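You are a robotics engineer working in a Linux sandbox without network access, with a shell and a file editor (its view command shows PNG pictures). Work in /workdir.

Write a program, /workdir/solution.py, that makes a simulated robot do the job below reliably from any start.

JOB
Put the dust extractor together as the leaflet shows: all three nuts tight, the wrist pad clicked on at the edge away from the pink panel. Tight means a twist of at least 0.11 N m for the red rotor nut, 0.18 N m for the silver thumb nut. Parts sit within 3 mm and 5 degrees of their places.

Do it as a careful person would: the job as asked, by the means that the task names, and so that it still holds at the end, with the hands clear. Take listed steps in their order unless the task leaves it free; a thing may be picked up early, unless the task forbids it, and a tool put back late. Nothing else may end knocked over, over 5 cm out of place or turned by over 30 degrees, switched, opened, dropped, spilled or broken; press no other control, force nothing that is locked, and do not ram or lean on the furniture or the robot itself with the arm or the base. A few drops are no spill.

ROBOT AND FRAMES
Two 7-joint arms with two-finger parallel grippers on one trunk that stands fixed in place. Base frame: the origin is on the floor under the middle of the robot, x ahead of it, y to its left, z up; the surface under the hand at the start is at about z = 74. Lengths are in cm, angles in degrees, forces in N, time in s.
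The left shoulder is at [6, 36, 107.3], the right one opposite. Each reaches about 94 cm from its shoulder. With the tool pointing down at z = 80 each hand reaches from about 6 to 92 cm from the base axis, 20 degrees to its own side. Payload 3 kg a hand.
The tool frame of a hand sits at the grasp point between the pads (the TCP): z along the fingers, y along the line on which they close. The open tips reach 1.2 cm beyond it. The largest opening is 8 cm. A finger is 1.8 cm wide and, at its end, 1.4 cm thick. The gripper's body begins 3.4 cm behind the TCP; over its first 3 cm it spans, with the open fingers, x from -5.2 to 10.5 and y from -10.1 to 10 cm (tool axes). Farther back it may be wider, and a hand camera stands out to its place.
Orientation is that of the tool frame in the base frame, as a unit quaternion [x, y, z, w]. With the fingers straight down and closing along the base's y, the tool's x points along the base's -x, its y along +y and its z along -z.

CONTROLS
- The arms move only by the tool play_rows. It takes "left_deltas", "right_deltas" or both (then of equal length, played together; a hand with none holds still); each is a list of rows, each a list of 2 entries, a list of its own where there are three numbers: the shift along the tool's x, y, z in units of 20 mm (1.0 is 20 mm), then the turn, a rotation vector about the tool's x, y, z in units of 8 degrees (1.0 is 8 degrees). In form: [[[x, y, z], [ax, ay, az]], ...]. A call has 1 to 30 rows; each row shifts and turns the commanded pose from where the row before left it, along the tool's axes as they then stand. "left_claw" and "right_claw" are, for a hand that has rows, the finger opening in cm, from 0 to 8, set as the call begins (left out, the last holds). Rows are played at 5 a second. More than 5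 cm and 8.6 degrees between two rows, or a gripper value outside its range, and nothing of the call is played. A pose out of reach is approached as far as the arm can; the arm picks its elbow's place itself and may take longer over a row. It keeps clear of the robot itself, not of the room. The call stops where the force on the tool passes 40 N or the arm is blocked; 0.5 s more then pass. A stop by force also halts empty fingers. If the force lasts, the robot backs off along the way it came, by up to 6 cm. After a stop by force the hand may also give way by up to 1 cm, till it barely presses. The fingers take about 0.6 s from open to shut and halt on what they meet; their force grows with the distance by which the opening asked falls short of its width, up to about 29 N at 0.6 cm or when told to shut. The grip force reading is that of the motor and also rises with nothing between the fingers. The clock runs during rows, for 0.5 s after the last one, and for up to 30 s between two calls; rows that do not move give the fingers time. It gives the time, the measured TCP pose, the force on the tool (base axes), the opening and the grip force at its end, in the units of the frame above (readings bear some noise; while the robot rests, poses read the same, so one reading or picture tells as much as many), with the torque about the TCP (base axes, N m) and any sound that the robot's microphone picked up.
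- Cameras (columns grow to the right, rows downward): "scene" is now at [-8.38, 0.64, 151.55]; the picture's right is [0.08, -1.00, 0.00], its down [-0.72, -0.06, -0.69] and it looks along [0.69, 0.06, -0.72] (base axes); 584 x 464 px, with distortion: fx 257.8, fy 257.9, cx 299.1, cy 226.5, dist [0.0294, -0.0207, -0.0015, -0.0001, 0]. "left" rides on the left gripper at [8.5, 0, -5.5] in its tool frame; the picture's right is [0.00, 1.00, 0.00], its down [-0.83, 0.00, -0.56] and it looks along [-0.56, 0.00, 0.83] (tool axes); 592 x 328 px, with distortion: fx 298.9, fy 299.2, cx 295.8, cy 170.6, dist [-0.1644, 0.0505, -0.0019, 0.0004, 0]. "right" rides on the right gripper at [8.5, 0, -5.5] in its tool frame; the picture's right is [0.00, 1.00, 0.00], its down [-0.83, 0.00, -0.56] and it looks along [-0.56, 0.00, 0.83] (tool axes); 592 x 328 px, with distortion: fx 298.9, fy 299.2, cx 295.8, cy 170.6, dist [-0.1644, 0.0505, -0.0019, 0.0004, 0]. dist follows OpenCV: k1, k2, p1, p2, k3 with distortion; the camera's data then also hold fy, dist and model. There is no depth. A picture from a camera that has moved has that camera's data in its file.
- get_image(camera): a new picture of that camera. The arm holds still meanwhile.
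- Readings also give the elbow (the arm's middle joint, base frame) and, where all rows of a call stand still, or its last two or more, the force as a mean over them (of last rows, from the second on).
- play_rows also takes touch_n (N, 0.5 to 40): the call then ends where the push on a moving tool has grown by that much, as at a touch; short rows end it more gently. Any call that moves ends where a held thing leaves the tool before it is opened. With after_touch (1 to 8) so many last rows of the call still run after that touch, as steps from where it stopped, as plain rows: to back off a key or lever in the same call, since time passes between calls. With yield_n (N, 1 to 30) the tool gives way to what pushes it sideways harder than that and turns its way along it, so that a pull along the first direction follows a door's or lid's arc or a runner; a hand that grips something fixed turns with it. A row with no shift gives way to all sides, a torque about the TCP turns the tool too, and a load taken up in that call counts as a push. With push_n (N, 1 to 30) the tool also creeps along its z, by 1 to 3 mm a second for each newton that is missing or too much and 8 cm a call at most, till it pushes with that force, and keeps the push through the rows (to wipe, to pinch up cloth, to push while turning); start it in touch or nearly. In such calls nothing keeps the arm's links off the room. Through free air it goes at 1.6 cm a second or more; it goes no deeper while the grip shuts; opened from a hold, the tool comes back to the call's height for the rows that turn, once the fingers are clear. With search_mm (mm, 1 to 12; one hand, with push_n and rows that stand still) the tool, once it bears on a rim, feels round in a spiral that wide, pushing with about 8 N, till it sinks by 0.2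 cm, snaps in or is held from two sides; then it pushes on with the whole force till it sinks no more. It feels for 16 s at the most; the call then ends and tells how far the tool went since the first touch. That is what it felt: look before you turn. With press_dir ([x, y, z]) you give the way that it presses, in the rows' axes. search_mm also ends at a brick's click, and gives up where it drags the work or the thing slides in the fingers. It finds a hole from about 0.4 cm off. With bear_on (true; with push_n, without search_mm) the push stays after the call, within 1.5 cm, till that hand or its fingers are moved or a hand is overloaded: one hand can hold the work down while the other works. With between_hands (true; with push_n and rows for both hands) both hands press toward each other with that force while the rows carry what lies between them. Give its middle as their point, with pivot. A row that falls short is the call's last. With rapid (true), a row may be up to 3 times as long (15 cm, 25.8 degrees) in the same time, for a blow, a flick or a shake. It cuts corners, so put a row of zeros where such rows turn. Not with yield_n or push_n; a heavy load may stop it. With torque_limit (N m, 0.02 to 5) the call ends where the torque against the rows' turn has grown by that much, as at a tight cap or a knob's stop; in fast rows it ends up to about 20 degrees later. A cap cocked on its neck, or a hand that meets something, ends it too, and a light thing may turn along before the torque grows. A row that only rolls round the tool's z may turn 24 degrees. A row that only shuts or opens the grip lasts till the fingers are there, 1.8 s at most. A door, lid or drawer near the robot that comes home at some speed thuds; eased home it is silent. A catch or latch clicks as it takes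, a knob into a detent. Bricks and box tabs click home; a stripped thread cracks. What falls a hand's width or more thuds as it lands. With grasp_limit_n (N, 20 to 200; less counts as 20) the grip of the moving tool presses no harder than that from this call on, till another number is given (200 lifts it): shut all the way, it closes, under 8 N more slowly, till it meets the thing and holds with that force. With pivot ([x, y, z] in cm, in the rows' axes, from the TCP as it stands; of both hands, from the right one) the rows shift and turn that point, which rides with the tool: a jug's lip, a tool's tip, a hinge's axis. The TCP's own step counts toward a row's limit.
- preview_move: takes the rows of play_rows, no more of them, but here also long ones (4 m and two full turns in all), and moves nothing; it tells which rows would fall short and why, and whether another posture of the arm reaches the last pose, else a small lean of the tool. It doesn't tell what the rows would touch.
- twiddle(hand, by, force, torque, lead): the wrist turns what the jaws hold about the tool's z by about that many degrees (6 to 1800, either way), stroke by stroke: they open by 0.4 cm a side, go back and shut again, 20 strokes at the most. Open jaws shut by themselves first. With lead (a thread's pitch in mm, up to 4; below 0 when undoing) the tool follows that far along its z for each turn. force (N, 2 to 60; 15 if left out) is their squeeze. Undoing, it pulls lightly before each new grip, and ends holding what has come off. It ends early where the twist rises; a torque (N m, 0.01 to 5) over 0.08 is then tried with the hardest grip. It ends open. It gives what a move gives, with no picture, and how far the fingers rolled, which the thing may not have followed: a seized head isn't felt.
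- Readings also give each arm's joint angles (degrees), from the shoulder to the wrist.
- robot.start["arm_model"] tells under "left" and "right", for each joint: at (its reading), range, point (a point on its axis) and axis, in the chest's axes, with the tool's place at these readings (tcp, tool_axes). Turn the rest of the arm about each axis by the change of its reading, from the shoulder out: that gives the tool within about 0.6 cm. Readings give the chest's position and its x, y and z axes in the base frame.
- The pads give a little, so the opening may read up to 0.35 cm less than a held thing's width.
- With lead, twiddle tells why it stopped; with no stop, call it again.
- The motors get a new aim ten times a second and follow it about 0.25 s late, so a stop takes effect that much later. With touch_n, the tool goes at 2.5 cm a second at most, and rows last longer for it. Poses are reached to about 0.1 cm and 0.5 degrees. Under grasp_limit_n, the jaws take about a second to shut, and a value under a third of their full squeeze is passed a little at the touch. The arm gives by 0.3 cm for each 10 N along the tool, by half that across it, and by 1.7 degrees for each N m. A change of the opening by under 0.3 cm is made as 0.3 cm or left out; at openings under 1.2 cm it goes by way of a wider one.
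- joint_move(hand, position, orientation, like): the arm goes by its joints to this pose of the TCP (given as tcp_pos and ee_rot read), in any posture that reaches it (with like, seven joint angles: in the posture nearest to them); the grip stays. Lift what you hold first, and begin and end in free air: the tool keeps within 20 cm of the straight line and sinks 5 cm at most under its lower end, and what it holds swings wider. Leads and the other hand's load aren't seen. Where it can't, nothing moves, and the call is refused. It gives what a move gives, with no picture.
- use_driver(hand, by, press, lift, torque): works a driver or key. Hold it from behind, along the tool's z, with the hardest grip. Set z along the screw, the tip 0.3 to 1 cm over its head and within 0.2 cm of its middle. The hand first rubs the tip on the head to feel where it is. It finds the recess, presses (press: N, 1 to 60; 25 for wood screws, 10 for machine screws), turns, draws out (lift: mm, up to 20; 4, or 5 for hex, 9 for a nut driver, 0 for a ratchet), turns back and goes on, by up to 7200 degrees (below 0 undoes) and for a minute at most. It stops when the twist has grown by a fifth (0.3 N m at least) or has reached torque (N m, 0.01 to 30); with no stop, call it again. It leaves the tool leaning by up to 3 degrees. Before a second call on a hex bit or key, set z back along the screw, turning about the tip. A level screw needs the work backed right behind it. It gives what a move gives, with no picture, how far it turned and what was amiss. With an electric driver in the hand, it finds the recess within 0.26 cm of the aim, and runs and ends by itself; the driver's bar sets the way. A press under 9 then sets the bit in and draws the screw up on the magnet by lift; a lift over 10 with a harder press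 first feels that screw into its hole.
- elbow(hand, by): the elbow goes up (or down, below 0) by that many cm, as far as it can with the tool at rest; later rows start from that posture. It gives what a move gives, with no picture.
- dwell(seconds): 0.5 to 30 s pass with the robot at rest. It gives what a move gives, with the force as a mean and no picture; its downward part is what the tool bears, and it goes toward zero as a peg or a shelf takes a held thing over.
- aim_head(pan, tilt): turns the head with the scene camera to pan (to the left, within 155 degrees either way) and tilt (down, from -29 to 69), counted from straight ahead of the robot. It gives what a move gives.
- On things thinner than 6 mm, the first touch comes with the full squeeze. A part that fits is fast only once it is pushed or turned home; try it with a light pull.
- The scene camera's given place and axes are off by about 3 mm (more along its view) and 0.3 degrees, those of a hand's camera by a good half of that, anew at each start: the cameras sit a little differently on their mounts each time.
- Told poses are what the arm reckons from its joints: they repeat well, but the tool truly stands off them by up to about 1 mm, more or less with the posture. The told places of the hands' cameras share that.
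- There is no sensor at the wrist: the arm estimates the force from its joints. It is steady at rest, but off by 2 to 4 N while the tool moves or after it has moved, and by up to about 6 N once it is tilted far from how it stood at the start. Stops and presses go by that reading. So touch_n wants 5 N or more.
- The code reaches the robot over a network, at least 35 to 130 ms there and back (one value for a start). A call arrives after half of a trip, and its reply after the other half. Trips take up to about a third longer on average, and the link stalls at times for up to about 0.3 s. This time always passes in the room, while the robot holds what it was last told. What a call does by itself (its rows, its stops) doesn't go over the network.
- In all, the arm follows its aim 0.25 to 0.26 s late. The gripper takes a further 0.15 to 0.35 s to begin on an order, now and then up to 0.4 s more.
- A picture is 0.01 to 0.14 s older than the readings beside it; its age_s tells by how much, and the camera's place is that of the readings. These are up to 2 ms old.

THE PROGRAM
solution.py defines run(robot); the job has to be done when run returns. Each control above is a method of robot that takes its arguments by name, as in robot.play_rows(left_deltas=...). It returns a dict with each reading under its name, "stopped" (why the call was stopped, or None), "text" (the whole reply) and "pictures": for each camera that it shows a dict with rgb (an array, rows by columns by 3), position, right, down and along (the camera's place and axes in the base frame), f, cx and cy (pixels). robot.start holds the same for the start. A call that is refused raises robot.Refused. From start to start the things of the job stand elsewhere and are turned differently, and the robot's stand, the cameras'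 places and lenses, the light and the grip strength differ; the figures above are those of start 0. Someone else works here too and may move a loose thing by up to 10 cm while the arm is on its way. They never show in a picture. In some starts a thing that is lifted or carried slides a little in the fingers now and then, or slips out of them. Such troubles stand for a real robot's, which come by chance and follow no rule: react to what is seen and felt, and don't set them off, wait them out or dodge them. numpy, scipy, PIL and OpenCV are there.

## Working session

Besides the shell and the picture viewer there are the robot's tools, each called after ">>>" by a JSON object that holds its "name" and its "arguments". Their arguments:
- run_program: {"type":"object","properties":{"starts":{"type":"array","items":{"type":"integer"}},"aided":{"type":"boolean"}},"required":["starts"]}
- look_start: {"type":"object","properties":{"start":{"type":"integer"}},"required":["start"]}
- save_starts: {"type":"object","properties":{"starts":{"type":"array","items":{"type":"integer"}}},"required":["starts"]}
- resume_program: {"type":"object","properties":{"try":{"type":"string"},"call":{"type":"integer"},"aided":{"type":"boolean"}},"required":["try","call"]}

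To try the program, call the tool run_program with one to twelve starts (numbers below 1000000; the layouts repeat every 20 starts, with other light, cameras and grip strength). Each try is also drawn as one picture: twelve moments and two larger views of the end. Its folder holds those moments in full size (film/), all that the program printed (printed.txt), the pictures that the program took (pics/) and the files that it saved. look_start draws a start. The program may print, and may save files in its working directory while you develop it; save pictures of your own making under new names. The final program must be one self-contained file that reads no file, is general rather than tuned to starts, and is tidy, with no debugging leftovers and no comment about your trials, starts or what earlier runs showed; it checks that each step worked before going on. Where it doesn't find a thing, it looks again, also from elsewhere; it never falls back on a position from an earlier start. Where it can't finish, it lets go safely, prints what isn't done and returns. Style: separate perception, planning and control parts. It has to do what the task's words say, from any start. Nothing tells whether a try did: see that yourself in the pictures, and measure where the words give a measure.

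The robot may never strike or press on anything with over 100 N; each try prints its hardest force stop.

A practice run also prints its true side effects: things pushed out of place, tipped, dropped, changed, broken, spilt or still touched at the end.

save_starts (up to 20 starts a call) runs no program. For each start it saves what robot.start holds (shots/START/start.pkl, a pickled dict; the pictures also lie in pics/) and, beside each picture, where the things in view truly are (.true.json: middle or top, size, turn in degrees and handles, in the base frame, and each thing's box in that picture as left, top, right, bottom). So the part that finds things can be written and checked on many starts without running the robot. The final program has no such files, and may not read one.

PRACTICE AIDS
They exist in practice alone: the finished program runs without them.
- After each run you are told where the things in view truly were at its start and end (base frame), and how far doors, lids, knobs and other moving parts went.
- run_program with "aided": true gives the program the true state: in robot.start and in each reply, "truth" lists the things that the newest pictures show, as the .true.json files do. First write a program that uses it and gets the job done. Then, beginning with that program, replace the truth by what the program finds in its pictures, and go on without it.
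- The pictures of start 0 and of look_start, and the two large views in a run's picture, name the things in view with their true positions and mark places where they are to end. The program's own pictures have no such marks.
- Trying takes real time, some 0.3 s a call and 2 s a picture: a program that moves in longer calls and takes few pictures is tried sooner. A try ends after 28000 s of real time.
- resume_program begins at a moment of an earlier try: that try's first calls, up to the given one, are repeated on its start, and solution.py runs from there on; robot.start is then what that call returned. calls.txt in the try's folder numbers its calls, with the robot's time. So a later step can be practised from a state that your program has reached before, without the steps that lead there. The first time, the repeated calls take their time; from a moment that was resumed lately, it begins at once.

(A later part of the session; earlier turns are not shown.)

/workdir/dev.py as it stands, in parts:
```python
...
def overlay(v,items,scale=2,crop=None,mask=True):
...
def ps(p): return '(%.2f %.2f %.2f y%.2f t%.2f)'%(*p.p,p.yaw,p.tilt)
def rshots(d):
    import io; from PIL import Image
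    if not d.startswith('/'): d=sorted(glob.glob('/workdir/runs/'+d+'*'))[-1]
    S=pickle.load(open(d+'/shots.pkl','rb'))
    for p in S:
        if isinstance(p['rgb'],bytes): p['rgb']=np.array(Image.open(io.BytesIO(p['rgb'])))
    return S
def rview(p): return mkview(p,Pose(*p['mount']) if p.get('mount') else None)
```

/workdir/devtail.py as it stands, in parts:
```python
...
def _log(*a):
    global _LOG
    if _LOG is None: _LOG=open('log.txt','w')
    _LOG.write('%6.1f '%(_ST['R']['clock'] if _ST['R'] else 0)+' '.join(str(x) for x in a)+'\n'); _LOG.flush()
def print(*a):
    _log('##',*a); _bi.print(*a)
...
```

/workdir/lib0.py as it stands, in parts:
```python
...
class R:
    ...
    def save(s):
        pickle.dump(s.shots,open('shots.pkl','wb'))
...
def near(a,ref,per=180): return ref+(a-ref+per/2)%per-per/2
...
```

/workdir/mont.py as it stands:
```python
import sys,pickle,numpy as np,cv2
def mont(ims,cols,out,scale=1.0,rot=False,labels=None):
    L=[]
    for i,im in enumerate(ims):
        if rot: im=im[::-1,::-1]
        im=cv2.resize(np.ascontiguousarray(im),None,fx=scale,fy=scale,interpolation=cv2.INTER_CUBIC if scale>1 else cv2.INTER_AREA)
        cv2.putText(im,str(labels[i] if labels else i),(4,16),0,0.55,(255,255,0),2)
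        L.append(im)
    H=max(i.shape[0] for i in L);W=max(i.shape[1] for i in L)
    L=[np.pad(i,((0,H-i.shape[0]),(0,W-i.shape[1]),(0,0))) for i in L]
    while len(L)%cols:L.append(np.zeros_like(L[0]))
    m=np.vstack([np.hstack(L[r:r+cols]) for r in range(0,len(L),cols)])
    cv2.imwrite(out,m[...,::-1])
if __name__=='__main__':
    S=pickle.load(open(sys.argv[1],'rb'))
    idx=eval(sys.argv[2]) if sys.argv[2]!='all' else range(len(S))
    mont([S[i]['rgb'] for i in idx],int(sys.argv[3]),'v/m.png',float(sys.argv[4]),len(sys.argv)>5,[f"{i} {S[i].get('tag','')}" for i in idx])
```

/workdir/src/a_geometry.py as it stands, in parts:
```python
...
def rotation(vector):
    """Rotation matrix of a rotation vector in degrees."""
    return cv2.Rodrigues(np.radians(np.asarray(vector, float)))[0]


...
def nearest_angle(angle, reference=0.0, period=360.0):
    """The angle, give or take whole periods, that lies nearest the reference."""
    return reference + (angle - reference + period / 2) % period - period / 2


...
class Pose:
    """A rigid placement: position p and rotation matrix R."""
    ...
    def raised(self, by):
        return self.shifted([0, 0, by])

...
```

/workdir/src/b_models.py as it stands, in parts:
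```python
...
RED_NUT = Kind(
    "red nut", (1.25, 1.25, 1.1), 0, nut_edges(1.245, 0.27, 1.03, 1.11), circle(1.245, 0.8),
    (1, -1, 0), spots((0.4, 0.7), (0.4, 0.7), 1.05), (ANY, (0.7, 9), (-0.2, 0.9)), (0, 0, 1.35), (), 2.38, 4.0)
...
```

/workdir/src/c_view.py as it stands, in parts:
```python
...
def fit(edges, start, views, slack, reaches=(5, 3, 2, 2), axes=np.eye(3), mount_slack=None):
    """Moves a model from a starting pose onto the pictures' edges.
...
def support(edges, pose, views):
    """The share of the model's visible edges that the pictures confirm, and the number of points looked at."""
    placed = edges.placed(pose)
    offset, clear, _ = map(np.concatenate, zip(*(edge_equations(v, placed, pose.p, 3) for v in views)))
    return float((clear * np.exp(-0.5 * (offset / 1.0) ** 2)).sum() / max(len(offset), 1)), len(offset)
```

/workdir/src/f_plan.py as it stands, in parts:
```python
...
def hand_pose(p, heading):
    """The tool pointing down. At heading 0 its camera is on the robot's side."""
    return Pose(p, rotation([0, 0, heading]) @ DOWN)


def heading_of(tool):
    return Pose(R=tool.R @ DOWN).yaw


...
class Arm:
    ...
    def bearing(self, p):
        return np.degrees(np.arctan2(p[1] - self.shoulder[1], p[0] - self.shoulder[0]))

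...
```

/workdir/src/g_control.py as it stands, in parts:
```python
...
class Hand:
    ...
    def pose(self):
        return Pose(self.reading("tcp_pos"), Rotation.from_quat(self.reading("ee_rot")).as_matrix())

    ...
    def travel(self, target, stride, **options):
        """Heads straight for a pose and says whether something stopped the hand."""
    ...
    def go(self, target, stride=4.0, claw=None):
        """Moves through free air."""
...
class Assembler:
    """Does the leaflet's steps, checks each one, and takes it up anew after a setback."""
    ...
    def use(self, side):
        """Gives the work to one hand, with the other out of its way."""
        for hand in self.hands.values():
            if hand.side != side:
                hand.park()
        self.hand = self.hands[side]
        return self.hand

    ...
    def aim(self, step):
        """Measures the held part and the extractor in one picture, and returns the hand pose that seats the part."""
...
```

View /workdir/runs/020_start5/film.png

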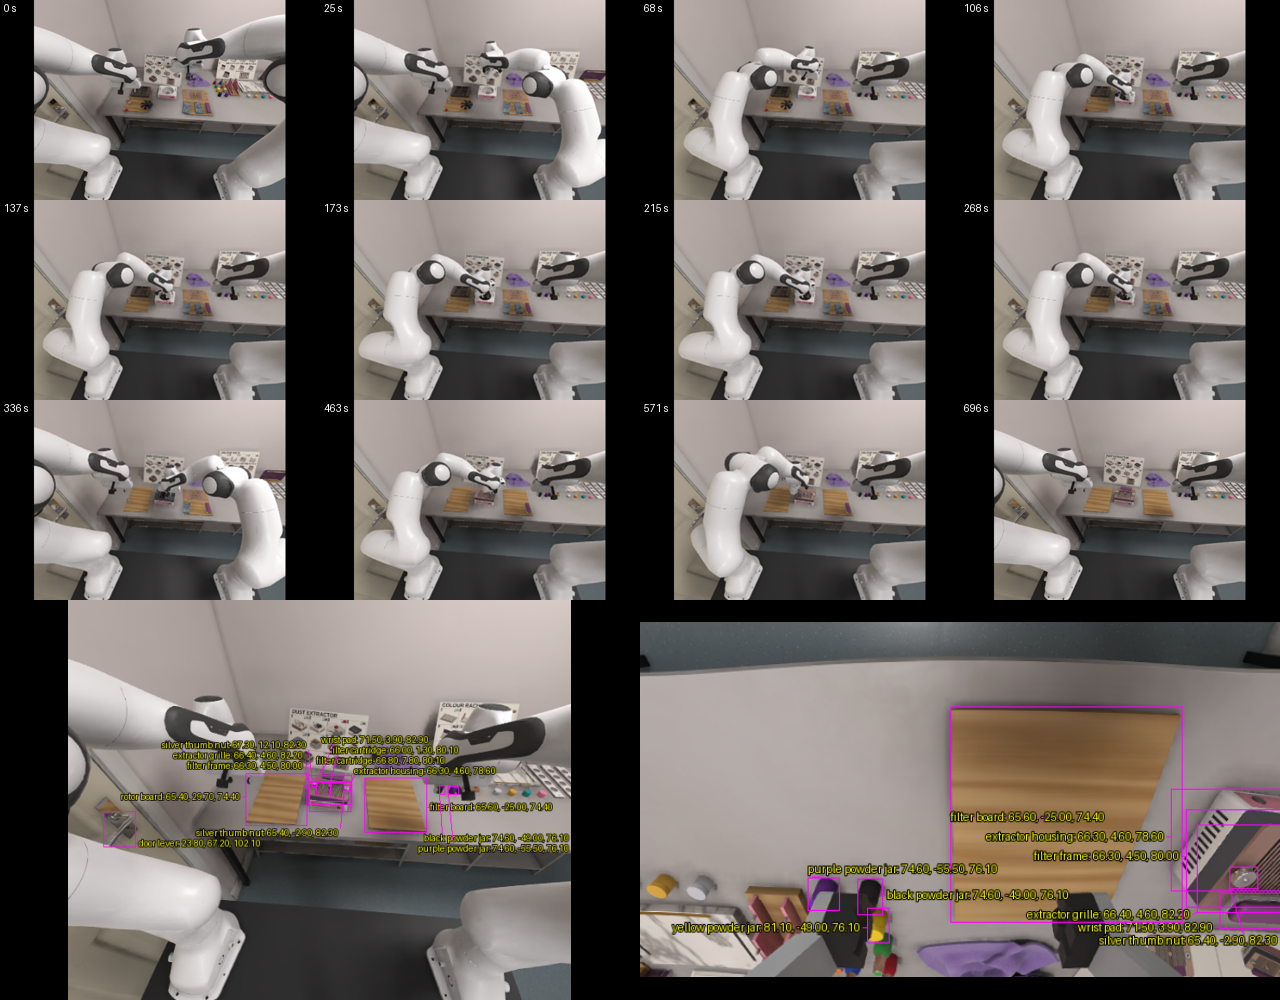

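```bash
cd /workdir && L=runs/020_start3/log.txt; n=$(grep -n "## rotor" $L | head -1 | cut -d: -f1); sed -n "$((n-14)),$((n+6))p" $L | cut -c1-250; echo ...;  sed -n "$((n+6)),\$p" $L | grep -v "^ *[0-9.]* *c[0-9]\|shot\|off aim\|loose\|board" | grep -v "find [a-qs-z]\|find red"| cut -c1-200 | head -32; n=$(grep -n "## cartridge" $L | head -1 | cut -d: -f1); sed -n "$((n-18)),$((n+4))p" $L | cut -c1-280
```

```text
  66.2       c34 l 10 {'claw': 5.0} p [43.66, 22.18, 90.06] h-84.9 F [0.7, 0.3, -1.6] Mz 0.02 w 4.99 0.2 j7 -0.6 ey 32.2 
  66.2    shot 15 approach rotor
  66.2    find rotor 0.78(46.53 21.51 74.81 y13.2 t0.4) 
  67.5       c36 l 2  p [46.52, 21.59, 90.19] h-15.0 F [-0.8, -0.4, -0.6] Mz 0.0 w 4.99 0.0 j7 2.5 ey 32.91 
  68.8       c37 l 4  p [46.53, 21.48, 82.61] h-15.0 F [0.5, -0.4, 0.5] Mz 0.19 w 4.99 0.0 j7 16.1 ey 34.8 
  68.8    shot 16 approach rotor
  68.8   approach (46.53 21.53 74.81 y13.1 t0.3) T[46.6 21.5 74.8 y-90 t0] heading -15
  70.1       c39 l 2 {'claw': 5.0} p [46.52, 21.5, 82.61] h-15.0 F [0.5, -0.4, 0.4] Mz 0.19 w 4.99 0.1 j7 16.1 ey 34.8 
  71.2       c40 l 3  p [46.52, 21.57, 79.66] h-15.0 F [-0.1, -1.0, -0.7] Mz 0.0 w 4.99 0.1 j7 22.9 ey 35.32 
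  73.4       c41 l 8 {'touch_n': 6.0} p [46.52, 21.55, 77.16] h-15.0 F [0.6, -0.6, 0.3] Mz 0.21 w 4.99 0.0 j7 26.8 ey 35.0 
  75.0       c42 l 1 {'claw': 0} p [46.52, 21.56, 77.17] h-15.0 F [0.5, -0.3, 0.5] Mz 0.2 w 3.22 37.8 j7 26.9 ey 34.9 
  76.6       c43 l 5  p [46.5, 21.55, 78.66] h-15.0 F [1.1, -0.7, -0.3] Mz -0.2 w 3.22 38.3 j7 24.4 ey 35.2 
  78.1       c44 l 5  p [46.45, 21.52, 86.77] h-15.0 F [-0.1, -1.8, -0.5] Mz -0.18 w 3.22 38.6 j7 8.1 ey 33.89 
  79.4       c45 l 13  p [51.8, 14.15, 86.81] h-15.0 F [-0.1, -0.2, -0.7] Mz 0.02 w 0.0 29.1 j7 16.4 ey 33.89 ['heard: thud', 'stopped in row 4 (left hand): the held thing left the tool']
  79.4 ## rotor: the left hand was stopped: stopped in row 4 (left hand): the held thing left the tool; the commanded pose is now the measured one
  79.4 > let_go call 45
  80.5       c46 l 1 {'claw': 1.5} p [51.79, 14.14, 86.8] h-20.9 F [0.4, -0.4, -1.0] Mz 0.02 w 1.51 0.1 j7 16.4 ey 33.89 
  81.9       c47 l 4  p [51.83, 14.14, 91.98] h-20.9 F [-0.6, -2.0, -1.0] Mz -0.04 w 1.51 0.1 j7 10.4 ey 33.3 
  81.9 > make_room rotor call 47
  81.9 ## rotor: it is not in sight
  81.9 > let_go call 47
...
  81.9 > let_go call 47
  83.0 > survey call 48
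 107.7    track_level housing (62.83 -1.59 74.02 y5.0 t0.0) 0.83 n280 moved 0.12 T[62.9 -1.5 74.0 y5 t0] 
 107.7    find rotor 0.69(49.62 17.10 74.78 y9.0 t0.4) 
 107.7    find rotor 0.66(49.56 17.09 74.66 y8.9 t0.5) 
 107.7   housing (62.83 -1.59 74.02 y5.0 t0.0) T[62.9 -1.5 74.0 y5 t0]
 107.7 > make_room rotor call 68
 107.7    slide_plan None 
 136.8    find rotor 0.78(49.58 17.16 74.82 y8.9 t0.2) 
 139.3   approach (49.57 17.18 74.82 y8.9 t0.3) T[49.6 17.1 74.8 y-94 t0] heading -30
 151.3    track_held rotor (62.82 -1.61 84.34 y5.6 t0.6) 0.68 d[ 0.01 -0.03  0.07] T[62.9 -1.7 84.3 y-97 t0] 
 151.3    track_level housing (62.87 -1.49 74.00 y5.2 t0.0) 0.90 n104 moved 0.11 T[62.9 -1.5 74.0 y5 t0] 
 157.1   inserted at (62.92 -1.49 75.38 y5.6 t0.2)
 161.8    track_level housing (62.89 -1.49 74.01 y5.2 t0.0) 0.91 n220 moved 0.02 T[62.9 -1.5 74.0 y5 t0] 
 161.8    judge rotor sup 0.51 col 1.00 [-0.06  0.03  0.18] tilt 0.4
 161.8   seated True T[62.9 -1.6 75.4 y-97 t0] T[62.9 -1.5 74.0 y5 t0]
 161.8 > complete red nut call 88
 161.8 > make_room red nut call 88
 161.8    slide_plan None 
 168.4   approach (40.65 32.20 74.53 y0.2 t2.0) T[40.5 32.2 74.8 y123 t0] heading 0
 181.2    track_held red nut (62.58 -1.39 84.53 y-33.1 t1.9) 0.72 d[ 0.29 -0.05 -0.2 ] T[62.6 -1.5 84.5 y89 t0] 
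 181.2    track_level housing (62.87 -1.47 74.03 y5.2 t0.0) 0.92 n162 moved 0.03 T[62.9 -1.5 74.0 y5 t0] 
 184.7   inserted at (62.83 -1.45 77.97 y-33.1 t0.3)
 326.6   twist 0.450
 331.7    track_level housing (62.78 -1.51 74.04 y1.9 t0.0) 0.92 n220 moved 0.10 T[62.8 -1.5 74.0 y2 t0] 
 331.7    judge red nut sup 0.76 col 1.00 [-0.04  0.05  0.17] tilt 0.2
 331.7   seated True T[62.8 -1.5 77.3 y86 t0] T[62.8 -1.5 74.0 y2 t0]
 331.7 > complete frame call 201
 331.7 > make_room frame call 201
 331.7    slide_plan None 
 337.2   approach (63.53 25.03 74.83 y90.2 t0.1) T[63.6 25.0 74.8 y-90 t0] heading 0
 348.7    track_held frame (62.70 -1.55 84.43 y2.1 t0.7) 0.71 d[-0.01 -0.05 -0.09] T[62.7 -1.6 84.3 y-178 t0] 
 393.9    find cartridge 0.91(46.62 -30.87 74.85 y91.6 t0.3) 
 395.0       c243 r 2  p [46.65, -30.97, 90.51] h1.7 F [-2.0, -0.6, 0.9] Mz 0.04 w 2.0 0.0 j7 1.4 ey -33.38 ['stops so far: 1, the hardest at 40 N']
 396.4       c244 r 4  p [46.69, -30.88, 83.03] h1.6 F [-1.2, 0.4, 0.4] Mz 0.14 w 2.0 0.1 j7 15.5 ey -37.09 ['stops so far: 1, the hardest at 40 N']
 396.4    shot 43 approach cartridge
 396.4   approach (46.61 -30.85 74.84 y91.6 t0.4) T[46.7 -30.8 74.8 y-88 t0] heading 2
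 397.4       c246 r 2 {'claw': 2.0} p [46.7, -30.88, 83.05] h1.6 F [-1.1, 0.5, 0.4] Mz 0.13 w 2.0 0.1 j7 15.5 ey -37.1 ['stops so far: 1, the hardest at 40 N']
 398.6       c247 r 3  p [46.62, -30.97, 80.02] h1.6 F [-3.0, -0.2, -0.5] Mz 0.09 w 2.0 0.1 j7 24.0 ey -38.48 ['stops so far: 1, the hardest at 40 N']
 400.7       c248 r 8 {'touch_n': 6.0} p [46.67, -30.95, 77.48] h1.6 F [-2.3, 0.4, 0.5] Mz 0.22 w 2.0 0.0 j7 29.0 ey -38.71 ['stops so far: 1, the hardest at 40 N']
 401.9       c249 r 1 {'claw': 0} p [46.67, -30.95, 77.48] h1.6 F [-2.2, 0.4, 0.8] Mz 0.21 w 0.52 38.2 j7 28.9 ey -38.71 ['stops so far: 1, the hardest at 40 N']
 403.4       c250 r 5  p [46.67, -30.95, 78.99] h1.6 F [0.5, -0.3, -2.1] Mz -0.1 w 0.52 38.2 j7 26.0 ey -38.6 ['stops so far: 1, the hardest at 40 N']
 405.0       c251 r 5  p [46.61, -30.93, 87.01] h1.6 F [0.6, -0.3, -3.7] Mz -0.11 w 0.52 38.0 j7 6.4 ey -34.99 ['stops so far: 1, the hardest at 40 N']
 408.3       c252 r 14  p [59.36, -1.69, 86.89] h1.6 F [-0.9, -2.5, -1.5] Mz 0.01 w 0.47 38.0 j7 -37.2 ey -32.7 ['stops so far: 1, the hardest at 40 N']
 408.3         off aim [-0.08  0.05 -0.16]
 408.3    shot 44 aim cartridge
 408.3    track_held cartridge (59.26 -1.74 83.72 y-178.5 t0.6) 0.84 d[0.02 0.12 0.52] T[59.4 -1.7 83.6 y2 t1] 
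 408.3    track_level frame (62.73 -1.65 78.62 y1.6 t0.0) 0.72 n212 moved 0.00 T[62.9 -1.6 78.6 y-178 t0] 
 409.4       c254 r 2  p [59.45, -1.71, 85.19] h91.6 F [-1.4, -2.2, -2.2] Mz 0.11 w 0.47 38.3 j7 -36.4 ey -32.8 ['stops so far: 1, the hardest at 40 N']
 410.5       c255 r 16 {'touch_n': 6.0} p [59.49, -1.75, 84.3] h91.6 F [-2.1, -1.0, -0.2] Mz 0.22 w 0.0 29.7 j7 -36.0 ey -32.69 ['stops so far: 1, the hardest at 40 N', 'stopped in row 4 (right hand): the held thing left the tool']
 410.5 ## cartridge: it slipped out of the fingers
 410.5 > let_go call 255
 411.6       c256 r 1 {'claw': 1.5} p [59.48, -1.74, 84.3] h91.9 F [-2.2, -1.0, -0.2] Mz 0.22 w 1.51 0.0 j7 -36.0 ey -32.69 ['stops so far: 1, the hardest at 40 N']
 413.2       c257 r 5  p [59.46, -1.76, 91.95] h91.9 F [-2.3, 0.1, -1.3] Mz -0.01 w 1.51 0.0 j7 -39.8 ey -33.3 ['stops so far: 1, the hardest at 40 N']
 413.2 > survey call 257
```

```bash
cd /workdir && for s in 5 7; do echo == $s; grep -v "^ *[0-9.]* *c[0-9]\|shot\|off aim\|loose\|board\|find \|make_room\|slide_plan None" runs/020_start$s/log.txt | sed -n '/complete grille/,$p' | cut -c1-170; done; grep -c "off aim" runs/020*/log.txt
```

```text
== 5
 367.5 > complete grille call 236
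 373.3   approach (73.59 -24.92 74.82 y-90.0 t0.1) T[73.6 -25.0 74.8 y-90 t0] heading 0
 385.7    track_held grille (66.44 4.79 84.35 y-96.8 t0.1) 0.83 d[0.11 0.11 0.02] T[66.5 4.7 84.3 y-97 t0] 
 385.7    track_level frame (66.45 4.63 78.62 y-96.7 t0.1) 0.88 n74 moved 0.03 T[66.5 4.6 78.6 y-97 t0] 
 397.9    track_held grille (66.40 4.60 84.44 y-96.9 t1.5) 0.67 d[ 0.02 -0.01 -0.02] T[66.5 4.5 84.1 y-97 t2] 
 397.9    track_level frame (66.44 4.57 78.62 y-96.7 t0.0) 0.88 n74 moved 0.06 T[66.5 4.5 78.6 y-97 t0] 
 402.0   inserted at (66.45 4.65 81.46 y-96.9 t0.3)
 406.7    track_level grille (66.48 4.61 81.40 y-96.9 t0.0) 0.76 n196 moved 0.05 T[66.5 4.6 81.4 y-97 t0] 
 406.7    judge grille sup 0.76 col 1.00 [-0.  0. -0.] tilt 0.0
 406.7   seated True T[66.5 4.6 81.4 y-97 t0] T[66.4 4.6 74.0 y-97 t0]
 406.7 > complete silver nut call 264
 415.1   approach (57.96 37.29 74.87 y0.1 t1.0) T[58.0 37.3 74.8 y-90 t0] heading 0
 428.6    track_held silver nut (65.72 -3.00 84.50 y-32.7 t0.5) 0.66 d[-0.07  0.03 -0.01] T[65.7 -3.0 84.4 y-124 t0] 
 428.6    track_level grille (66.50 4.59 81.43 y-96.6 t0.0) 0.70 n102 moved 0.03 T[66.5 4.6 81.4 y-97 t0] 
 439.4   inserted at (65.57 -2.91 82.37 y-32.7 t0.2)
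 533.8   twist 0.320
 538.5    track_level grille (66.38 4.47 81.42 y-97.4 t0.0) 0.67 n188 moved 0.17 T[66.4 4.4 81.4 y-98 t0] 
 538.5    judge silver nut sup 0.54 col 1.00 [ 0.   -0.   -0.06] tilt 0.3
 538.5   seated True T[65.3 -3.1 81.7 y-162 t0] T[66.3 4.5 74.0 y-97 t0]
 538.5 > complete silver nut call 338
 544.7   approach (62.36 40.37 74.75 y0.0 t1.4) T[62.3 40.3 74.8 y-126 t0] heading 0
 556.7    track_held silver nut (67.37 12.07 84.52 y-21.4 t1.5) 0.63 d[ 0.07  0.06 -0.13] T[67.3 12.0 84.5 y-147 t0] 
 556.7    track_level grille (66.42 4.51 81.43 y-97.3 t0.0) 0.66 n150 moved 0.06 T[66.4 4.4 81.4 y-98 t0] 
 560.1   inserted at (67.32 12.10 82.32 y-21.4 t0.3)
 655.0   twist 0.250
 660.1    track_level grille (66.41 4.58 81.44 y-97.4 t0.0) 0.64 n201 moved 0.06 T[66.4 4.6 81.4 y-98 t0] 
 660.1    judge silver nut sup 0.60 col 1.00 [-0.09  0.02  0.01] tilt 0.1
 660.1   seated True T[67.3 12.1 81.7 y176 t0] T[66.3 4.6 74.0 y-97 t0]
 660.1 > complete wrist pad call 407
 667.1   approach (56.64 -33.73 74.85 y0.0 t0.4) T[56.6 -33.8 74.8 y0 t0] heading 0
 680.7    track_held wrist pad (71.46 4.01 84.16 y83.0 t0.7) 0.82 d[-0.03 -0.01  0.02] T[71.5 3.9 84.0 y83 t0] 
 680.7    track_level grille (66.38 4.62 81.44 y-97.5 t0.0) 0.64 n97 moved 0.05 T[66.4 4.6 81.4 y-98 t0] 
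 685.6   inserted at (71.54 3.94 81.79 y82.3 t0.5)
 692.3    track_level grille (66.34 4.63 81.43 y-97.5 t0.0) 0.58 n179 moved 0.05 T[66.4 4.6 81.4 y-98 t0] 
 692.3    judge wrist pad sup 0.86 col 1.00 [-0.06 -0.03  0.21] tilt 2.6
 692.3   seated True T[71.5 3.9 81.7 y82 t0] T[66.3 4.6 74.0 y-97 t0]
 695.6 ## The extractor is assembled.
== 7
 397.6 > complete grille call 251
 404.6   approach (76.31 -38.48 74.85 y3.5 t0.1) T[76.2 -38.4 74.8 y3 t0] heading -87
 418.8    track_held grille (64.34 -6.61 83.89 y-178.7 t3.7) 0.78 d[ 0.04 -0.05  0.56] T[64.3 -6.6 83.4 y-179 t4] 
 418.8    track_level frame (64.34 -6.63 78.60 y-178.7 t0.0) 0.92 n70 moved 0.03 T[64.3 -6.6 78.6 y-179 t0] 
 423.2   inserted at (64.34 -6.63 81.42 y-178.8 t0.2)
 428.4    track_level grille (64.33 -6.57 81.44 y-178.7 t0.0) 0.74 n196 moved 0.06 T[64.3 -6.5 81.4 y-179 t0] 
 428.4    judge grille sup 0.74 col 1.00 [-0.    0.    0.01] tilt 0.1
 428.4   seated True T[64.3 -6.5 81.4 y-179 t0] T[64.3 -6.6 74.0 y-179 t0]
 428.4 > complete silver nut call 270
 436.5   approach (57.96 25.45 74.81 y0.0 t1.0) T[57.9 25.4 74.8 y-91 t0] heading -15
 448.6    track_held silver nut (56.57 -6.69 84.33 y-25.5 t0.9) 0.59 d[ 0.03 -0.01 -0.05] T[56.5 -6.7 84.3 y-116 t0] 
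 448.6    track_level grille (64.37 -6.48 81.46 y-179.0 t0.0) 0.77 n123 moved 0.09 T[64.3 -6.5 81.4 y-179 t0] 
 452.0   inserted at (56.71 -6.64 82.39 y-25.5 t0.2)
 548.4   twist 0.230
 566.3   twist 0.340
 571.0    track_level grille (64.27 -6.45 81.45 y-179.3 t0.1) 0.69 n196 moved 0.10 T[64.1 -6.5 81.4 y-179 t0] 
 571.0    judge silver nut sup 0.59 col 1.00 [ 0.02 -0.    0.14] tilt 0.2
 571.0   seated True T[56.6 -6.7 81.7 y-150 t0] T[64.2 -6.6 74.0 y-179 t0]
 571.0 > complete silver nut call 352
 571.0    slide_plan [-1.  1.  0.] 
 577.3    track_level grille (64.19 -6.59 81.45 y-179.1 t0.0) 0.69 n194 moved 0.17 T[64.1 -6.5 81.4 y-179 t0] 
 589.2    track_level grille (63.52 -6.06 81.48 y-179.4 t0.0) 0.73 n196 moved 0.05 T[63.5 -6.0 81.4 y-180 t0] 
 596.8   approach (63.42 25.42 74.84 y-0.0 t0.4) T[63.4 25.4 74.8 y-91 t0] heading -15
 609.1    track_held silver nut (70.96 -5.97 84.36 y-18.0 t1.0) 0.63 d[ 0.05  0.   -0.11] T[70.9 -6.0 84.3 y-108 t0] 
 609.1    track_level grille (63.55 -5.94 81.46 y-179.8 t0.0) 0.73 n104 moved 0.12 T[63.5 -6.0 81.4 y-180 t0] 
 612.9   inserted at (71.17 -5.92 82.34 y-18.0 t0.3)
 710.9   twist 0.520
 715.9    track_level grille (63.65 -5.94 81.42 y180.0 t0.0) 0.69 n150 moved 0.10 T[63.5 -6.0 81.4 y-180 t0] 
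 715.9    judge silver nut sup 0.60 col 1.00 [ 0.03 -0.04 -0.01] tilt 0.0
 715.9   seated True T[71.2 -6.0 81.7 y-139 t0] T[63.6 -6.1 74.0 y-180 t0]
 715.9 > complete wrist pad call 434
 723.5   approach (57.14 -43.63 74.84 y1.3 t0.5) T[57.0 -43.6 74.8 y1 t0] heading 1
 736.4    track_held wrist pad (63.29 -11.03 84.53 y0.2 t0.6) 0.74 d[ 0.07 -0.01 -0.12] T[63.2 -11.0 84.4 y0 t0] 
 736.4    track_level grille (63.57 -6.07 81.43 y-179.8 t0.0) 0.66 n102 moved 0.15 T[63.5 -6.0 81.4 y-180 t0] 
 753.4   inserted at (63.47 -11.36 81.79 y-0.0 t0.5)
 759.5    track_level grille (63.45 -6.19 81.42 y179.7 t0.0) 0.69 n202 moved 0.16 T[63.4 -6.1 81.4 y180 t0] 
 759.5    judge wrist pad sup 0.72 col 1.00 [ 0.04 -0.12  0.09] tilt 0.2
 759.5   seated True T[63.4 -11.3 81.7 y0 t0] T[63.5 -6.2 74.0 y180 t0]
 762.3 ## The extractor is assembled.
runs/020_start12/log.txt:36
runs/020_start3/log.txt:12
runs/020_start5/log.txt:37
runs/020_start7/log.txt:29
```

```bash
cd /workdir && L=runs/020_start3/log.txt; n=$(grep -n "stops so far" $L | head -1 | cut -d: -f1); sed -n "$((n-6)),$((n+4))p" $L | cut -c1-330; echo; L=runs/020_start5/log.txt; sed -n '/^ 385.7 *track_held/,/^ 402.0/p' $L | cut -c1-300;  sed -n '/^ 428.6 *track_held/,/^ 447/p' $L | head -12| cut -c1-300; L=runs/020_start7/log.txt; sed -n '/^ 736.4 *track_held/,/^ 759/p' $L | head -14| cut -c1-300
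```

```text
 167.1       c91 l 2  p [40.38, 32.14, 89.07] h-0.0 F [-0.4, -0.8, -1.3] Mz 0.0 w 3.98 0.2 j7 -1.0 ey 32.99 
 168.4       c92 l 4  p [40.45, 32.18, 81.55] h0.0 F [-0.3, -0.5, 0.3] Mz 0.19 w 3.98 0.0 j7 11.7 ey 35.98 
 168.4    shot 31 approach red nut
 168.4   approach (40.65 32.20 74.53 y0.2 t2.0) T[40.5 32.2 74.8 y123 t0] heading 0
 169.6       c94 l 2 {'claw': 4.0} p [40.64, 32.17, 81.3] h0.0 F [-0.3, -0.3, 0.1] Mz 0.0 w 3.98 0.1 j7 12.6 ey 36.2 
 170.7       c95 l 3  p [40.61, 32.22, 78.31] h-0.0 F [0.3, -0.9, -1.1] Mz 0.25 w 3.98 0.0 j7 22.4 ey 37.0 
 172.8       c96 l 8 {'touch_n': 6.0} p [40.7, 32.19, 76.02] h0.0 F [-0.2, -1.3, 1.1] Mz 0.04 w 3.98 0.1 j7 26.0 ey 36.5 ['stops so far: 1, the hardest at 40 N', 'stopped in row 8 (left hand): the force on the tool passed its limit at 40 N (the readings are from after the stop)']
 174.0       c97 l 1 {'claw': 0} p [40.69, 32.19, 76.02] h0.2 F [0.1, -1.3, -0.7] Mz 0.09 w 2.39 38.3 j7 26.0 ey 36.5 ['stops so far: 1, the hardest at 40 N']
 175.5       c98 l 5  p [40.61, 32.2, 77.47] h0.2 F [-0.3, -0.2, -1.1] Mz -0.15 w 2.39 37.9 j7 24.0 ey 36.9 ['stops so far: 1, the hardest at 40 N']
 177.1       c99 l 5  p [40.67, 32.22, 85.74] h0.2 F [-0.3, -0.9, -1.5] Mz 0.02 w 2.39 37.9 j7 0.8 ey 33.71 ['stops so far: 1, the hardest at 40 N']
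 181.2       c100 l 18  p [62.84, -1.51, 85.69] h0.2 F [0.6, 0.5, -1.9] Mz 0.06 w 2.39 38.0 j7 14.8 ey 28.01 ['stops so far: 1, the hardest at 40 N']

 385.7    track_held grille (66.44 4.79 84.35 y-96.8 t0.1) 0.83 d[0.11 0.11 0.02] T[66.5 4.7 84.3 y-97 t0] 
 385.7    track_level frame (66.45 4.63 78.62 y-96.7 t0.1) 0.88 n74 moved 0.03 T[66.5 4.6 78.6 y-97 t0] 
 386.9       c250 r 2  p [66.22, 4.59, 85.55] h-6.7 F [-0.7, 0.5, 0.0] Mz -0.11 w 1.71 40.8 j7 45.9 ey -21.8 
 386.9         off aim [ 0.19  0.01 -0.04]
 388.6       c251 r 13 {'touch_n': 6.0} p [66.22, 4.61, 84.92] h-7.1 F [-0.2, 0.1, 0.7] Mz -0.14 w 1.71 41.1 j7 46.3 ey -21.7 ['stopped in row 6 (right hand): the force on the tool changed by as much as was asked']
 388.6         off aim [ 0.16  0.03 -0.  ]
 390.0       c252 r 4 {'push_n': 9} p [66.21, 4.61, 84.92] h-7.1 F [-2.6, -1.6, 8.0] Mz -0.08 w 1.71 41.1 j7 46.4 ey -21.7 
 390.0         off aim [0.15 0.03 0.  ]
 391.2       c253 r 11 {'touch_n': 6.0} p [66.22, 4.63, 84.92] h-7.1 F [-1.1, 0.0, 1.1] Mz -0.11 w 1.71 41.0 j7 46.3 ey -21.7 ['stopped in row 3 (right hand): the force on the tool changed by as much as was asked']
 391.2         off aim [0.16 0.05 0.  ]
 394.8       c254 r 4 {'push_n': 9, 'search_mm': 4} p [66.18, 4.51, 84.06] h-7.1 F [-0.7, -0.2, 2.5] Mz 0.04 w 1.71 41.0 j7 44.5 ey -22.5 ['the right tool went since the first touch: [0.01, -0.16, -0.83]', 'stopped in row 4 (right hand): it sank and bears again, or is held from two sides']
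 395.9       c255 r 7 {'touch_n': 6.0} p [66.19, 4.51, 84.06] h-7.9 F [-0.2, -0.2, 1.5] Mz 0.05 w 1.71 41.3 j7 44.5 ey -22.5 ['stopped in row 3 (right hand): the force on the tool changed by as much as was asked']
 396.9       c256 r 2  p [66.19, 4.54, 86.05] h-7.9 F [0.1, 0.9, -1.4] Mz -0.09 w 1.71 40.6 j7 44.6 ey -22.69 
 397.9       c257 r 2  p [66.02, 4.55, 86.09] h-7.9 F [0.1, 0.8, -2.2] Mz -0.06 w 1.71 40.8 j7 45.7 ey -21.91 
 397.9    shot 40 aim grille
 397.9    track_held grille (66.40 4.60 84.44 y-96.9 t1.5) 0.67 d[ 0.02 -0.01 -0.02] T[66.5 4.5 84.1 y-97 t2] 
 397.9    track_level frame (66.44 4.57 78.62 y-96.7 t0.0) 0.88 n74 moved 0.06 T[66.5 4.5 78.6 y-97 t0] 
 399.0       c259 r 2  p [66.1, 4.55, 85.56] h-7.1 F [0.8, 1.1, -1.8] Mz -0.11 w 1.71 41.3 j7 46.7 ey -21.4 
 402.0       c260 r 13 {'touch_n': 6.0} p [66.06, 4.65, 83.11] h-7.0 F [-0.7, 0.1, 1.0] Mz -0.19 w 1.71 41.2 j7 46.8 ey -21.0 ['stopped in row 12 (right hand): the force on the tool changed by as much as was asked']
 428.6    track_held silver nut (65.72 -3.00 84.50 y-32.7 t0.5) 0.66 d[-0.07  0.03 -0.01] T[65.7 -3.0 84.4 y-124 t0] 
 428.6    track_level grille (66.50 4.59 81.43 y-96.6 t0.0) 0.70 n102 moved 0.03 T[66.5 4.6 81.4 y-97 t0] 
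 429.7       c279 l 2  p [65.66, -2.96, 85.45] h-33.2 F [-0.4, 0.4, -0.5] Mz 0.07 w 2.51 41.2 j7 8.0 ey 24.11 
 431.2       c280 l 10 {'touch_n': 6.0} p [65.7, -2.94, 84.73] h-33.1 F [0.0, 0.0, 1.9] Mz -0.24 w 2.51 40.3 j7 8.1 ey 23.99 ['stopped in row 5 (left hand): the force on the tool changed by as much as was asked']
 432.6       c281 l 4 {'push_n': 9} p [65.72, -2.96, 84.72] h-33.1 F [-0.4, 0.3, 7.7] Mz 0.06 w 2.51 41.2 j7 8.2 ey 24.0 
 432.6         off aim [ 0.14  0.   -0.  ]
 433.7       c282 l 7 {'touch_n': 6.0} p [65.73, -2.96, 84.72] h-33.1 F [-0.2, -1.0, 0.4] Mz -0.04 w 2.51 41.1 j7 8.1 ey 23.9 ['stopped in row 2 (left hand): the force on the tool changed by as much as was asked']
 433.7         off aim [0.15 0.   0.  ]
 438.1       c283 l 4 {'push_n': 9, 'search_mm': 4} p [65.51, -2.91, 83.81] h-33.1 F [0.7, 0.5, 0.7] Mz 0.03 w 2.51 40.5 j7 8.3 ey 23.89 ['the left tool went since the first touch: [-0.24, 0.07, -0.88]', 'stopped in row 4 (left hand): it sank and bears again, or is held from two sides']
 439.4       c284 l 4 {'touch_n': 6.0} p [65.51, -2.91, 83.81] h-32.8 F [0.6, 0.6, 0.2] Mz 0.02 w 2.51 41.1 j7 8.3 ey 23.89 ['stopped in row 3 (left hand): the force on the tool changed by as much as was asked']
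 439.4   inserted at (65.57 -2.91 82.37 y-32.7 t0.2)
 440.5       c285 l 1 {'claw': 3.37} p [65.51, -2.9, 83.81] h-32.8 F [0.3, 0.9, 0.1] Mz 0.01 w 3.41 0.0 j7 8.3 ey 23.89 
 736.4    track_held wrist pad (63.29 -11.03 84.53 y0.2 t0.6) 0.74 d[ 0.07 -0.01 -0.12] T[63.2 -11.0 84.4 y0 t0] 
 736.4    track_level grille (63.57 -6.07 81.43 y-179.8 t0.0) 0.66 n102 moved 0.15 T[63.5 -6.0 81.4 y-180 t0] 
 737.6       c449 r 2  p [63.46, -11.14, 84.61] h-0.0 F [-1.5, 0.3, 0.1] Mz 0.0 w 3.16 39.3 j7 26.0 ey -28.29 
 737.6         off aim [-0.18  0.12 -0.  ]
 739.4       c450 r 9 {'touch_n': 6.0} p [63.46, -11.15, 83.9] h0.5 F [-1.3, 0.0, 0.3] Mz 0.13 w 3.16 39.2 j7 26.1 ey -28.19 ['stopped in row 6 (right hand): the force on the tool changed by as much as was asked']
 739.4         off aim [-0.16  0.1  -0.  ]
 740.7       c451 r 4 {'push_n': 9} p [63.48, -11.14, 83.87] h0.5 F [-3.8, -0.7, 8.9] Mz 0.16 w 3.16 39.2 j7 26.0 ey -28.2 
 740.7         off aim [-0.14  0.11 -0.  ]
 742.0       c452 r 6 {'touch_n': 6.0} p [63.47, -11.13, 83.88] h0.5 F [-1.0, 0.5, 0.4] Mz 0.19 w 3.16 38.6 j7 26.1 ey -28.2 ['stopped in row 3 (right hand): the force on the tool changed by as much as was asked']
 742.0         off aim [-0.15  0.12  0.  ]
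 749.0       c453 r 4 {'push_n': 9, 'search_mm': 4} p [63.52, -11.34, 83.31] h0.5 F [0.8, 0.0, 1.4] Mz -0.03 w 3.16 38.6 j7 26.1 ey -28.19 ['the right tool went since the first touch: [-0.07, -0.13, -0.39]', 'stopped in row 4 (right hand): it sank and bears again, or is held from two sides']
 750.2       c454 r 4 {'touch_n': 6.0} p [63.54, -11.34, 83.32] h0.5 F [-0.3, -0.6, 0.3] Mz 0.06 w 3.16 38.3 j7 26.1 ey -28.19 ['stopped in row 3 (right hand): the force on the tool changed by as much as was asked']
 751.8       c455 r 5 {'push_n': 24} p [63.57, -11.34, 83.27] h0.5 F [-10.0, -5.2, 23.5] Mz -0.01 w 3.16 38.8 j7 26.2 ey -28.21 
 753.4       c456 r 5 {'push_n': 30} p [63.53, -11.36, 83.17] h0.5 F [-13.3, -5.6, 30.2] Mz 0.02 w 3.16 39.0 j7 26.3 ey -28.21 ['heard: snap']
```

```bash
cd /workdir && cat > x1.py <<'E'
def run(robot):
    A=Assembler(robot); L,R=A.hands['left'],A.hands['right']; _ST['R']=L.readings
    rng=np.random.default_rng(int(L.pose.p[0]*100))
    for side in ('left','right'):
        H=A.use(side)
        for i in range(9):
            p=np.array([rng.uniform(57,70),rng.uniform(-6,6),90.0]); h=H.arm.bearing(p)+rng.uniform(-50,50)
            H.go(hand_pose(p+[-6,H.arm.sign*12,0],h+15),2.5); H.go(hand_pose(p,h),2.5)
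            T=hand_pose(p+[*rng.normal(0,0.12,2),0],h+rng.normal(0,0.5)); out=[]
            def err(): return [*np.round((H.pose.p-T.p)[:2],2).tolist(),round(float(nearest_angle(heading_of(H.pose)-heading_of(T))),1)]
            step=(0.15,0.3,0.6)[i%3]
            T=T.raised(-0.5); H.travel(T,2.0); out.append(err())
            for k in range(4):
                T=T.raised(-step); e=err()
                H.travel(Pose([*(H.aim.p[:2]-e[:2]),T.p[2]],rotation([0,0,-e[2]])@H.aim.R),2.0); out.append(err())
            H.travel(H.aim.raised(-1.0),0.25,touch_n=6); out.append(err())
            _log('E',side,step,out)
E
./mk x1.py
```

```text
(no output)
```

>>> {"name": "run_program", "arguments": {"starts": [12,7]}}

```text
start 12: the program ran to its end; ended at 215 s after 147 calls; force stops 0; side effects: none; picture: runs/021_start12/film.png
truly, at the start (base frame, cm): extractor housing middle [65.6, -1.7, 78.6], turned 8.0 degrees; extractor rotor middle [47.9, 23.2, 75.7], turned 11.0 degrees; filter frame middle [68.6, 25.0, 76.2], turned -90.0 degrees; filter cartridge middle [50.8, -19.9, 76.0], turned 133.0 degrees; filter cartridge middle [51.5, -29.7, 76.0], turned -93.0 degrees; extractor grille middle [68.6, -26.4, 75.6], turned 102.0 degrees; red rotor nut middle [47.6, 32.5, 75.3], turned -90.0 degrees; silver thumb nut middle [53.1, 32.5, 75.4], turned -90.0 degrees; silver thumb nut middle [58.7, 33.8, 75.4], turned -93.0 degrees; wrist pad middle [51.0, -37.9, 75.9], turned -3.0 degrees; rotor board middle [60.6, 25.0, 74.4], turned -90.0 degrees; filter board middle [60.5, -29.6, 74.4], turned -93.0 degrees; dust extractor leaflet middle [92.8, 9.2, 87.3], turned -89.0 degrees
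truly, at the end (base frame, cm): extractor housing middle [65.6, -1.7, 78.6], turned 8.0 degrees; extractor rotor middle [47.9, 23.2, 75.7], turned 11.0 degrees; filter frame middle [68.6, 25.0, 76.2], turned -90.0 degrees; filter cartridge middle [50.8, -19.9, 76.0], turned 133.0 degrees; filter cartridge middle [51.5, -29.7, 76.0], turned -93.0 degrees; extractor grille middle [68.6, -26.4, 75.6], turned 102.0 degrees; red rotor nut middle [47.6, 32.5, 75.3], turned -90.0 degrees; silver thumb nut middle [53.1, 32.5, 75.4], turned -90.0 degrees; silver thumb nut middle [58.7, 33.8, 75.4], turned -93.0 degrees; wrist pad middle [51.0, -37.9, 75.9], turned -3.0 degrees; dust extractor leaflet middle [92.8, 9.2, 87.3], turned -89.0 degrees; rotor board middle [60.6, 25.0, 74.4], turned -90.0 degrees; filter board middle [60.5, -29.6, 74.4], turned -93.0 degrees; door lever middle [18.9, 62.2, 102.1], turned to -0.0 degrees (shut 0.0, open 40.0)
truly, parts that move: door lever turns from 0 (shut) to 40 (open) degrees: -0 at the start, -0 to -0 on the way, -0 at the end

start 7: the program ran to its end; ended at 208 s after 147 calls; force stops 0; side effects: none; picture: runs/021_start7/film.png
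truly, at the start (base frame, cm): extractor housing middle [68.0, -7.9, 78.6], turned -178.0 degrees; extractor rotor middle [57.6, 12.9, 75.7], turned 76.0 degrees; filter frame middle [73.3, 17.7, 76.2], turned -91.0 degrees; filter cartridge middle [56.3, -24.0, 76.0], turned 170.0 degrees; filter cartridge middle [56.8, -35.4, 76.0], turned -89.0 degrees; extractor grille middle [76.2, -38.4, 75.6], turned 3.0 degrees; red rotor nut middle [53.5, 29.6, 75.0], turned 10.0 degrees; silver thumb nut middle [57.9, 25.4, 75.4], turned -91.0 degrees; silver thumb nut middle [63.4, 25.4, 75.4], turned -91.0 degrees; wrist pad middle [57.0, -43.6, 75.9], turned 1.0 degrees; filter board middle [65.8, -34.6, 74.4], turned -89.0 degrees; rotor board middle [65.3, 17.8, 74.4], turned -91.0 degrees; door lever middle [23.8, 57.2, 102.1], turned to -0.0 degrees (shut 0.0, open 40.0)
truly, at the end (base frame, cm): extractor housing middle [68.0, -7.9, 78.6], turned -178.0 degrees; extractor rotor middle [57.6, 12.9, 75.7], turned 76.0 degrees; filter frame middle [73.3, 17.7, 76.2], turned -91.0 degrees; filter cartridge middle [56.3, -24.0, 76.0], turned 170.0 degrees; filter cartridge middle [56.8, -35.4, 76.0], turned -89.0 degrees; extractor grille middle [76.2, -38.4, 75.6], turned 3.0 degrees; red rotor nut middle [53.5, 29.6, 75.0], turned 10.0 degrees; silver thumb nut middle [57.9, 25.4, 75.4], turned -91.0 degrees; silver thumb nut middle [63.4, 25.4, 75.4], turned -91.0 degrees; wrist pad middle [57.0, -43.6, 75.9], turned 1.0 degrees; rotor board middle [65.3, 17.8, 74.4], turned -91.0 degrees; door lever middle [23.8, 57.2, 102.1], turned to -0.0 degrees (shut 0.0, open 40.0); dust extractor leaflet middle [96.5, 4.3, 87.3], turned -96.0 degrees; filter board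 middle [65.8, -34.6, 74.4], turned -89.0 degrees
truly, parts that move: door lever turns from 0 (shut) to 40 (open) degrees: -0 at the start, -0 to -0 on the way, -0 at the end
```

```bash
cd /workdir && grep -h " E " runs/021*/log.txt | cut -c8- | sed 's/, /,/g' > o1.txt; python3 - <<'E'
import numpy as np
R=[(l.split()[1],float(l.split()[2]),np.array(eval(l.split()[3]))) for l in open('/workdir/o1.txt')]
for st in (0.15,0.3,0.6):
    A=np.array([r[2] for r in R if r[1]==st]); d=np.linalg.norm(A[...,:2],axis=2)
    print(st,'rms',np.sqrt((d**2).mean(0)).round(3),'max',d.max(0).round(2),'head',np.sqrt((A[...,2]**2).mean(0)).round(2))
E
head -12 o1.txt
```

```text
0.15 rms [0.055 0.059 0.05  0.045 0.063 0.068] max [0.09 0.1  0.09 0.08 0.1  0.1 ] head [0.16 0.21 0.27 0.16 0.17 0.17]
0.3 rms [0.053 0.062 0.068 0.072 0.056 0.051] max [0.08 0.09 0.12 0.13 0.09 0.09] head [0.18 0.21 0.17 0.18 0.2  0.2 ]
0.6 rms [0.042 0.044 0.05  0.055 0.036 0.043] max [0.07 0.07 0.09 0.09 0.06 0.09] head [0.14 0.18 0.2  0.27 0.17 0.17]
E left 0.15 [[-0.01,0.01,0.1],[-0.03,0.01,-0.3],[0.04,-0.03,0.1],[0.05,-0.01,0.1],[-0.06,0.02,0.1],[-0.07,-0.01,0.1]]
E left 0.3 [[0.03,-0.01,0.1],[-0.09,0.0,0.0],[0.03,0.0,0.0],[0.02,0.0,0.0],[0.02,0.0,0.0],[0.05,-0.02,0.0]]
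E left 0.6 [[0.04,-0.01,0.2],[-0.07,-0.01,-0.3],[0.06,-0.0,0.2],[-0.05,-0.03,0.2],[0.05,0.04,-0.3],[0.07,0.05,-0.3]]
E left 0.15 [[0.04,-0.04,0.1],[-0.06,0.01,0.1],[0.04,-0.01,-0.4],[-0.04,-0.01,0.1],[0.01,0.02,0.1],[0.02,-0.01,0.1]]
E left 0.3 [[0.07,-0.02,-0.2],[-0.04,0.04,-0.2],[-0.05,-0.08,0.3],[0.06,0.05,0.3],[-0.05,0.04,-0.2],[-0.05,0.01,-0.2]]
E left 0.6 [[0.04,-0.02,-0.0],[-0.03,0.02,-0.0],[0.02,0.01,-0.0],[-0.01,0.01,-0.0],[-0.02,0.01,-0.0],[0.04,0.01,-0.0]]
E left 0.15 [[0.07,-0.05,-0.2],[-0.05,0.06,-0.2],[-0.06,-0.02,0.3],[0.07,-0.03,0.3],[-0.02,0.05,-0.2],[-0.0,0.03,-0.2]]
E left 0.3 [[-0.04,-0.0,-0.2],[0.06,0.02,0.3],[-0.0,-0.01,-0.2],[0.01,-0.0,-0.2],[0.01,-0.03,0.3],[0.02,-0.02,0.3]]
E left 0.6 [[0.02,-0.05,0.0],[-0.01,0.06,0.0],[0.0,0.01,0.0],[0.01,0.01,0.0],[0.01,0.01,0.0],[0.01,-0.01,0.0]]
E right 0.15 [[0.04,-0.04,-0.0],[-0.01,0.05,-0.0],[-0.01,-0.07,-0.1],[0.01,0.04,-0.0],[0.01,-0.07,-0.1],[0.01,-0.02,-0.1]]
E right 0.3 [[0.02,-0.07,-0.0],[0.04,0.04,-0.0],[-0.08,0.06,-0.0],[0.03,-0.06,-0.0],[0.03,0.03,-0.0],[0.0,0.05,-0.0]]
E right 0.6 [[-0.02,0.0,0.1],[-0.0,0.02,0.1],[-0.01,0.01,0.1],[0.05,-0.06,-0.5],[-0.01,0.0,0.1],[-0.03,-0.02,0.1]]
```

```bash
cd /workdir && export OMP_NUM_THREADS=1 OPENBLAS_NUM_THREADS=1 && grep -n "find red nut" runs/020_start3/log.txt | head -5 | cut -c1-120; cat > t11.py <<'E'
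from dev import *
from PIL import Image
S=rshots('020_start3'); far,near=rview(S[30]),rview(S[31])
print(S[30]['tag'],ps(far.camera),ps(near.camera))
A=Pose((40.65,32.2,74.53)); ims=[]
for z in (74.0,74.53,74.8):
    p=fit(RED_NUT.edges,Pose((40.5+(74.8-z)*0.5,32.2,z)),[near,far],(0.5,0.5,0.01,3,3,0.01),(4,3,2,2))
    print(ps(p),[support(RED_NUT.edges,p,[v]) for v in (near,far)])
    ims.append(np.hstack([overlay(v,[(RED_NUT.edges,p)],4,45) for v in (near,far)]))
Image.fromarray(np.vstack(ims[1:])).save('v/a.png')
E
python3 t11.py
```

```text
51:  45.8    find red nut 0.77(40.50 32.11 74.57 y0.0 t4.0) 
52:  45.8    find red nut  
126: 107.7    find red nut 0.79(40.46 32.11 74.77 y-0.0 t1.5) 
127: 107.7    find red nut  
176: 165.9    find red nut 0.74(40.47 32.20 74.77 y0.0 t0.8) 
approach red nut (28.90 32.07 94.37 y89.62 t145.88) (31.93 32.12 86.86 y89.79 t145.94)
(41.03 32.15 74.00 y-0.00 t4.16) [(0.4051384086646062, 69), (0.701986913886678, 69)]
(40.63 32.20 74.53 y0.00 t1.23) [(0.6193234393623287, 68), (0.723289039640436, 69)]
(40.41 32.21 74.80 y0.00 t0.54) [(0.6313905658569096, 68), (0.677850448217045, 69)]
```

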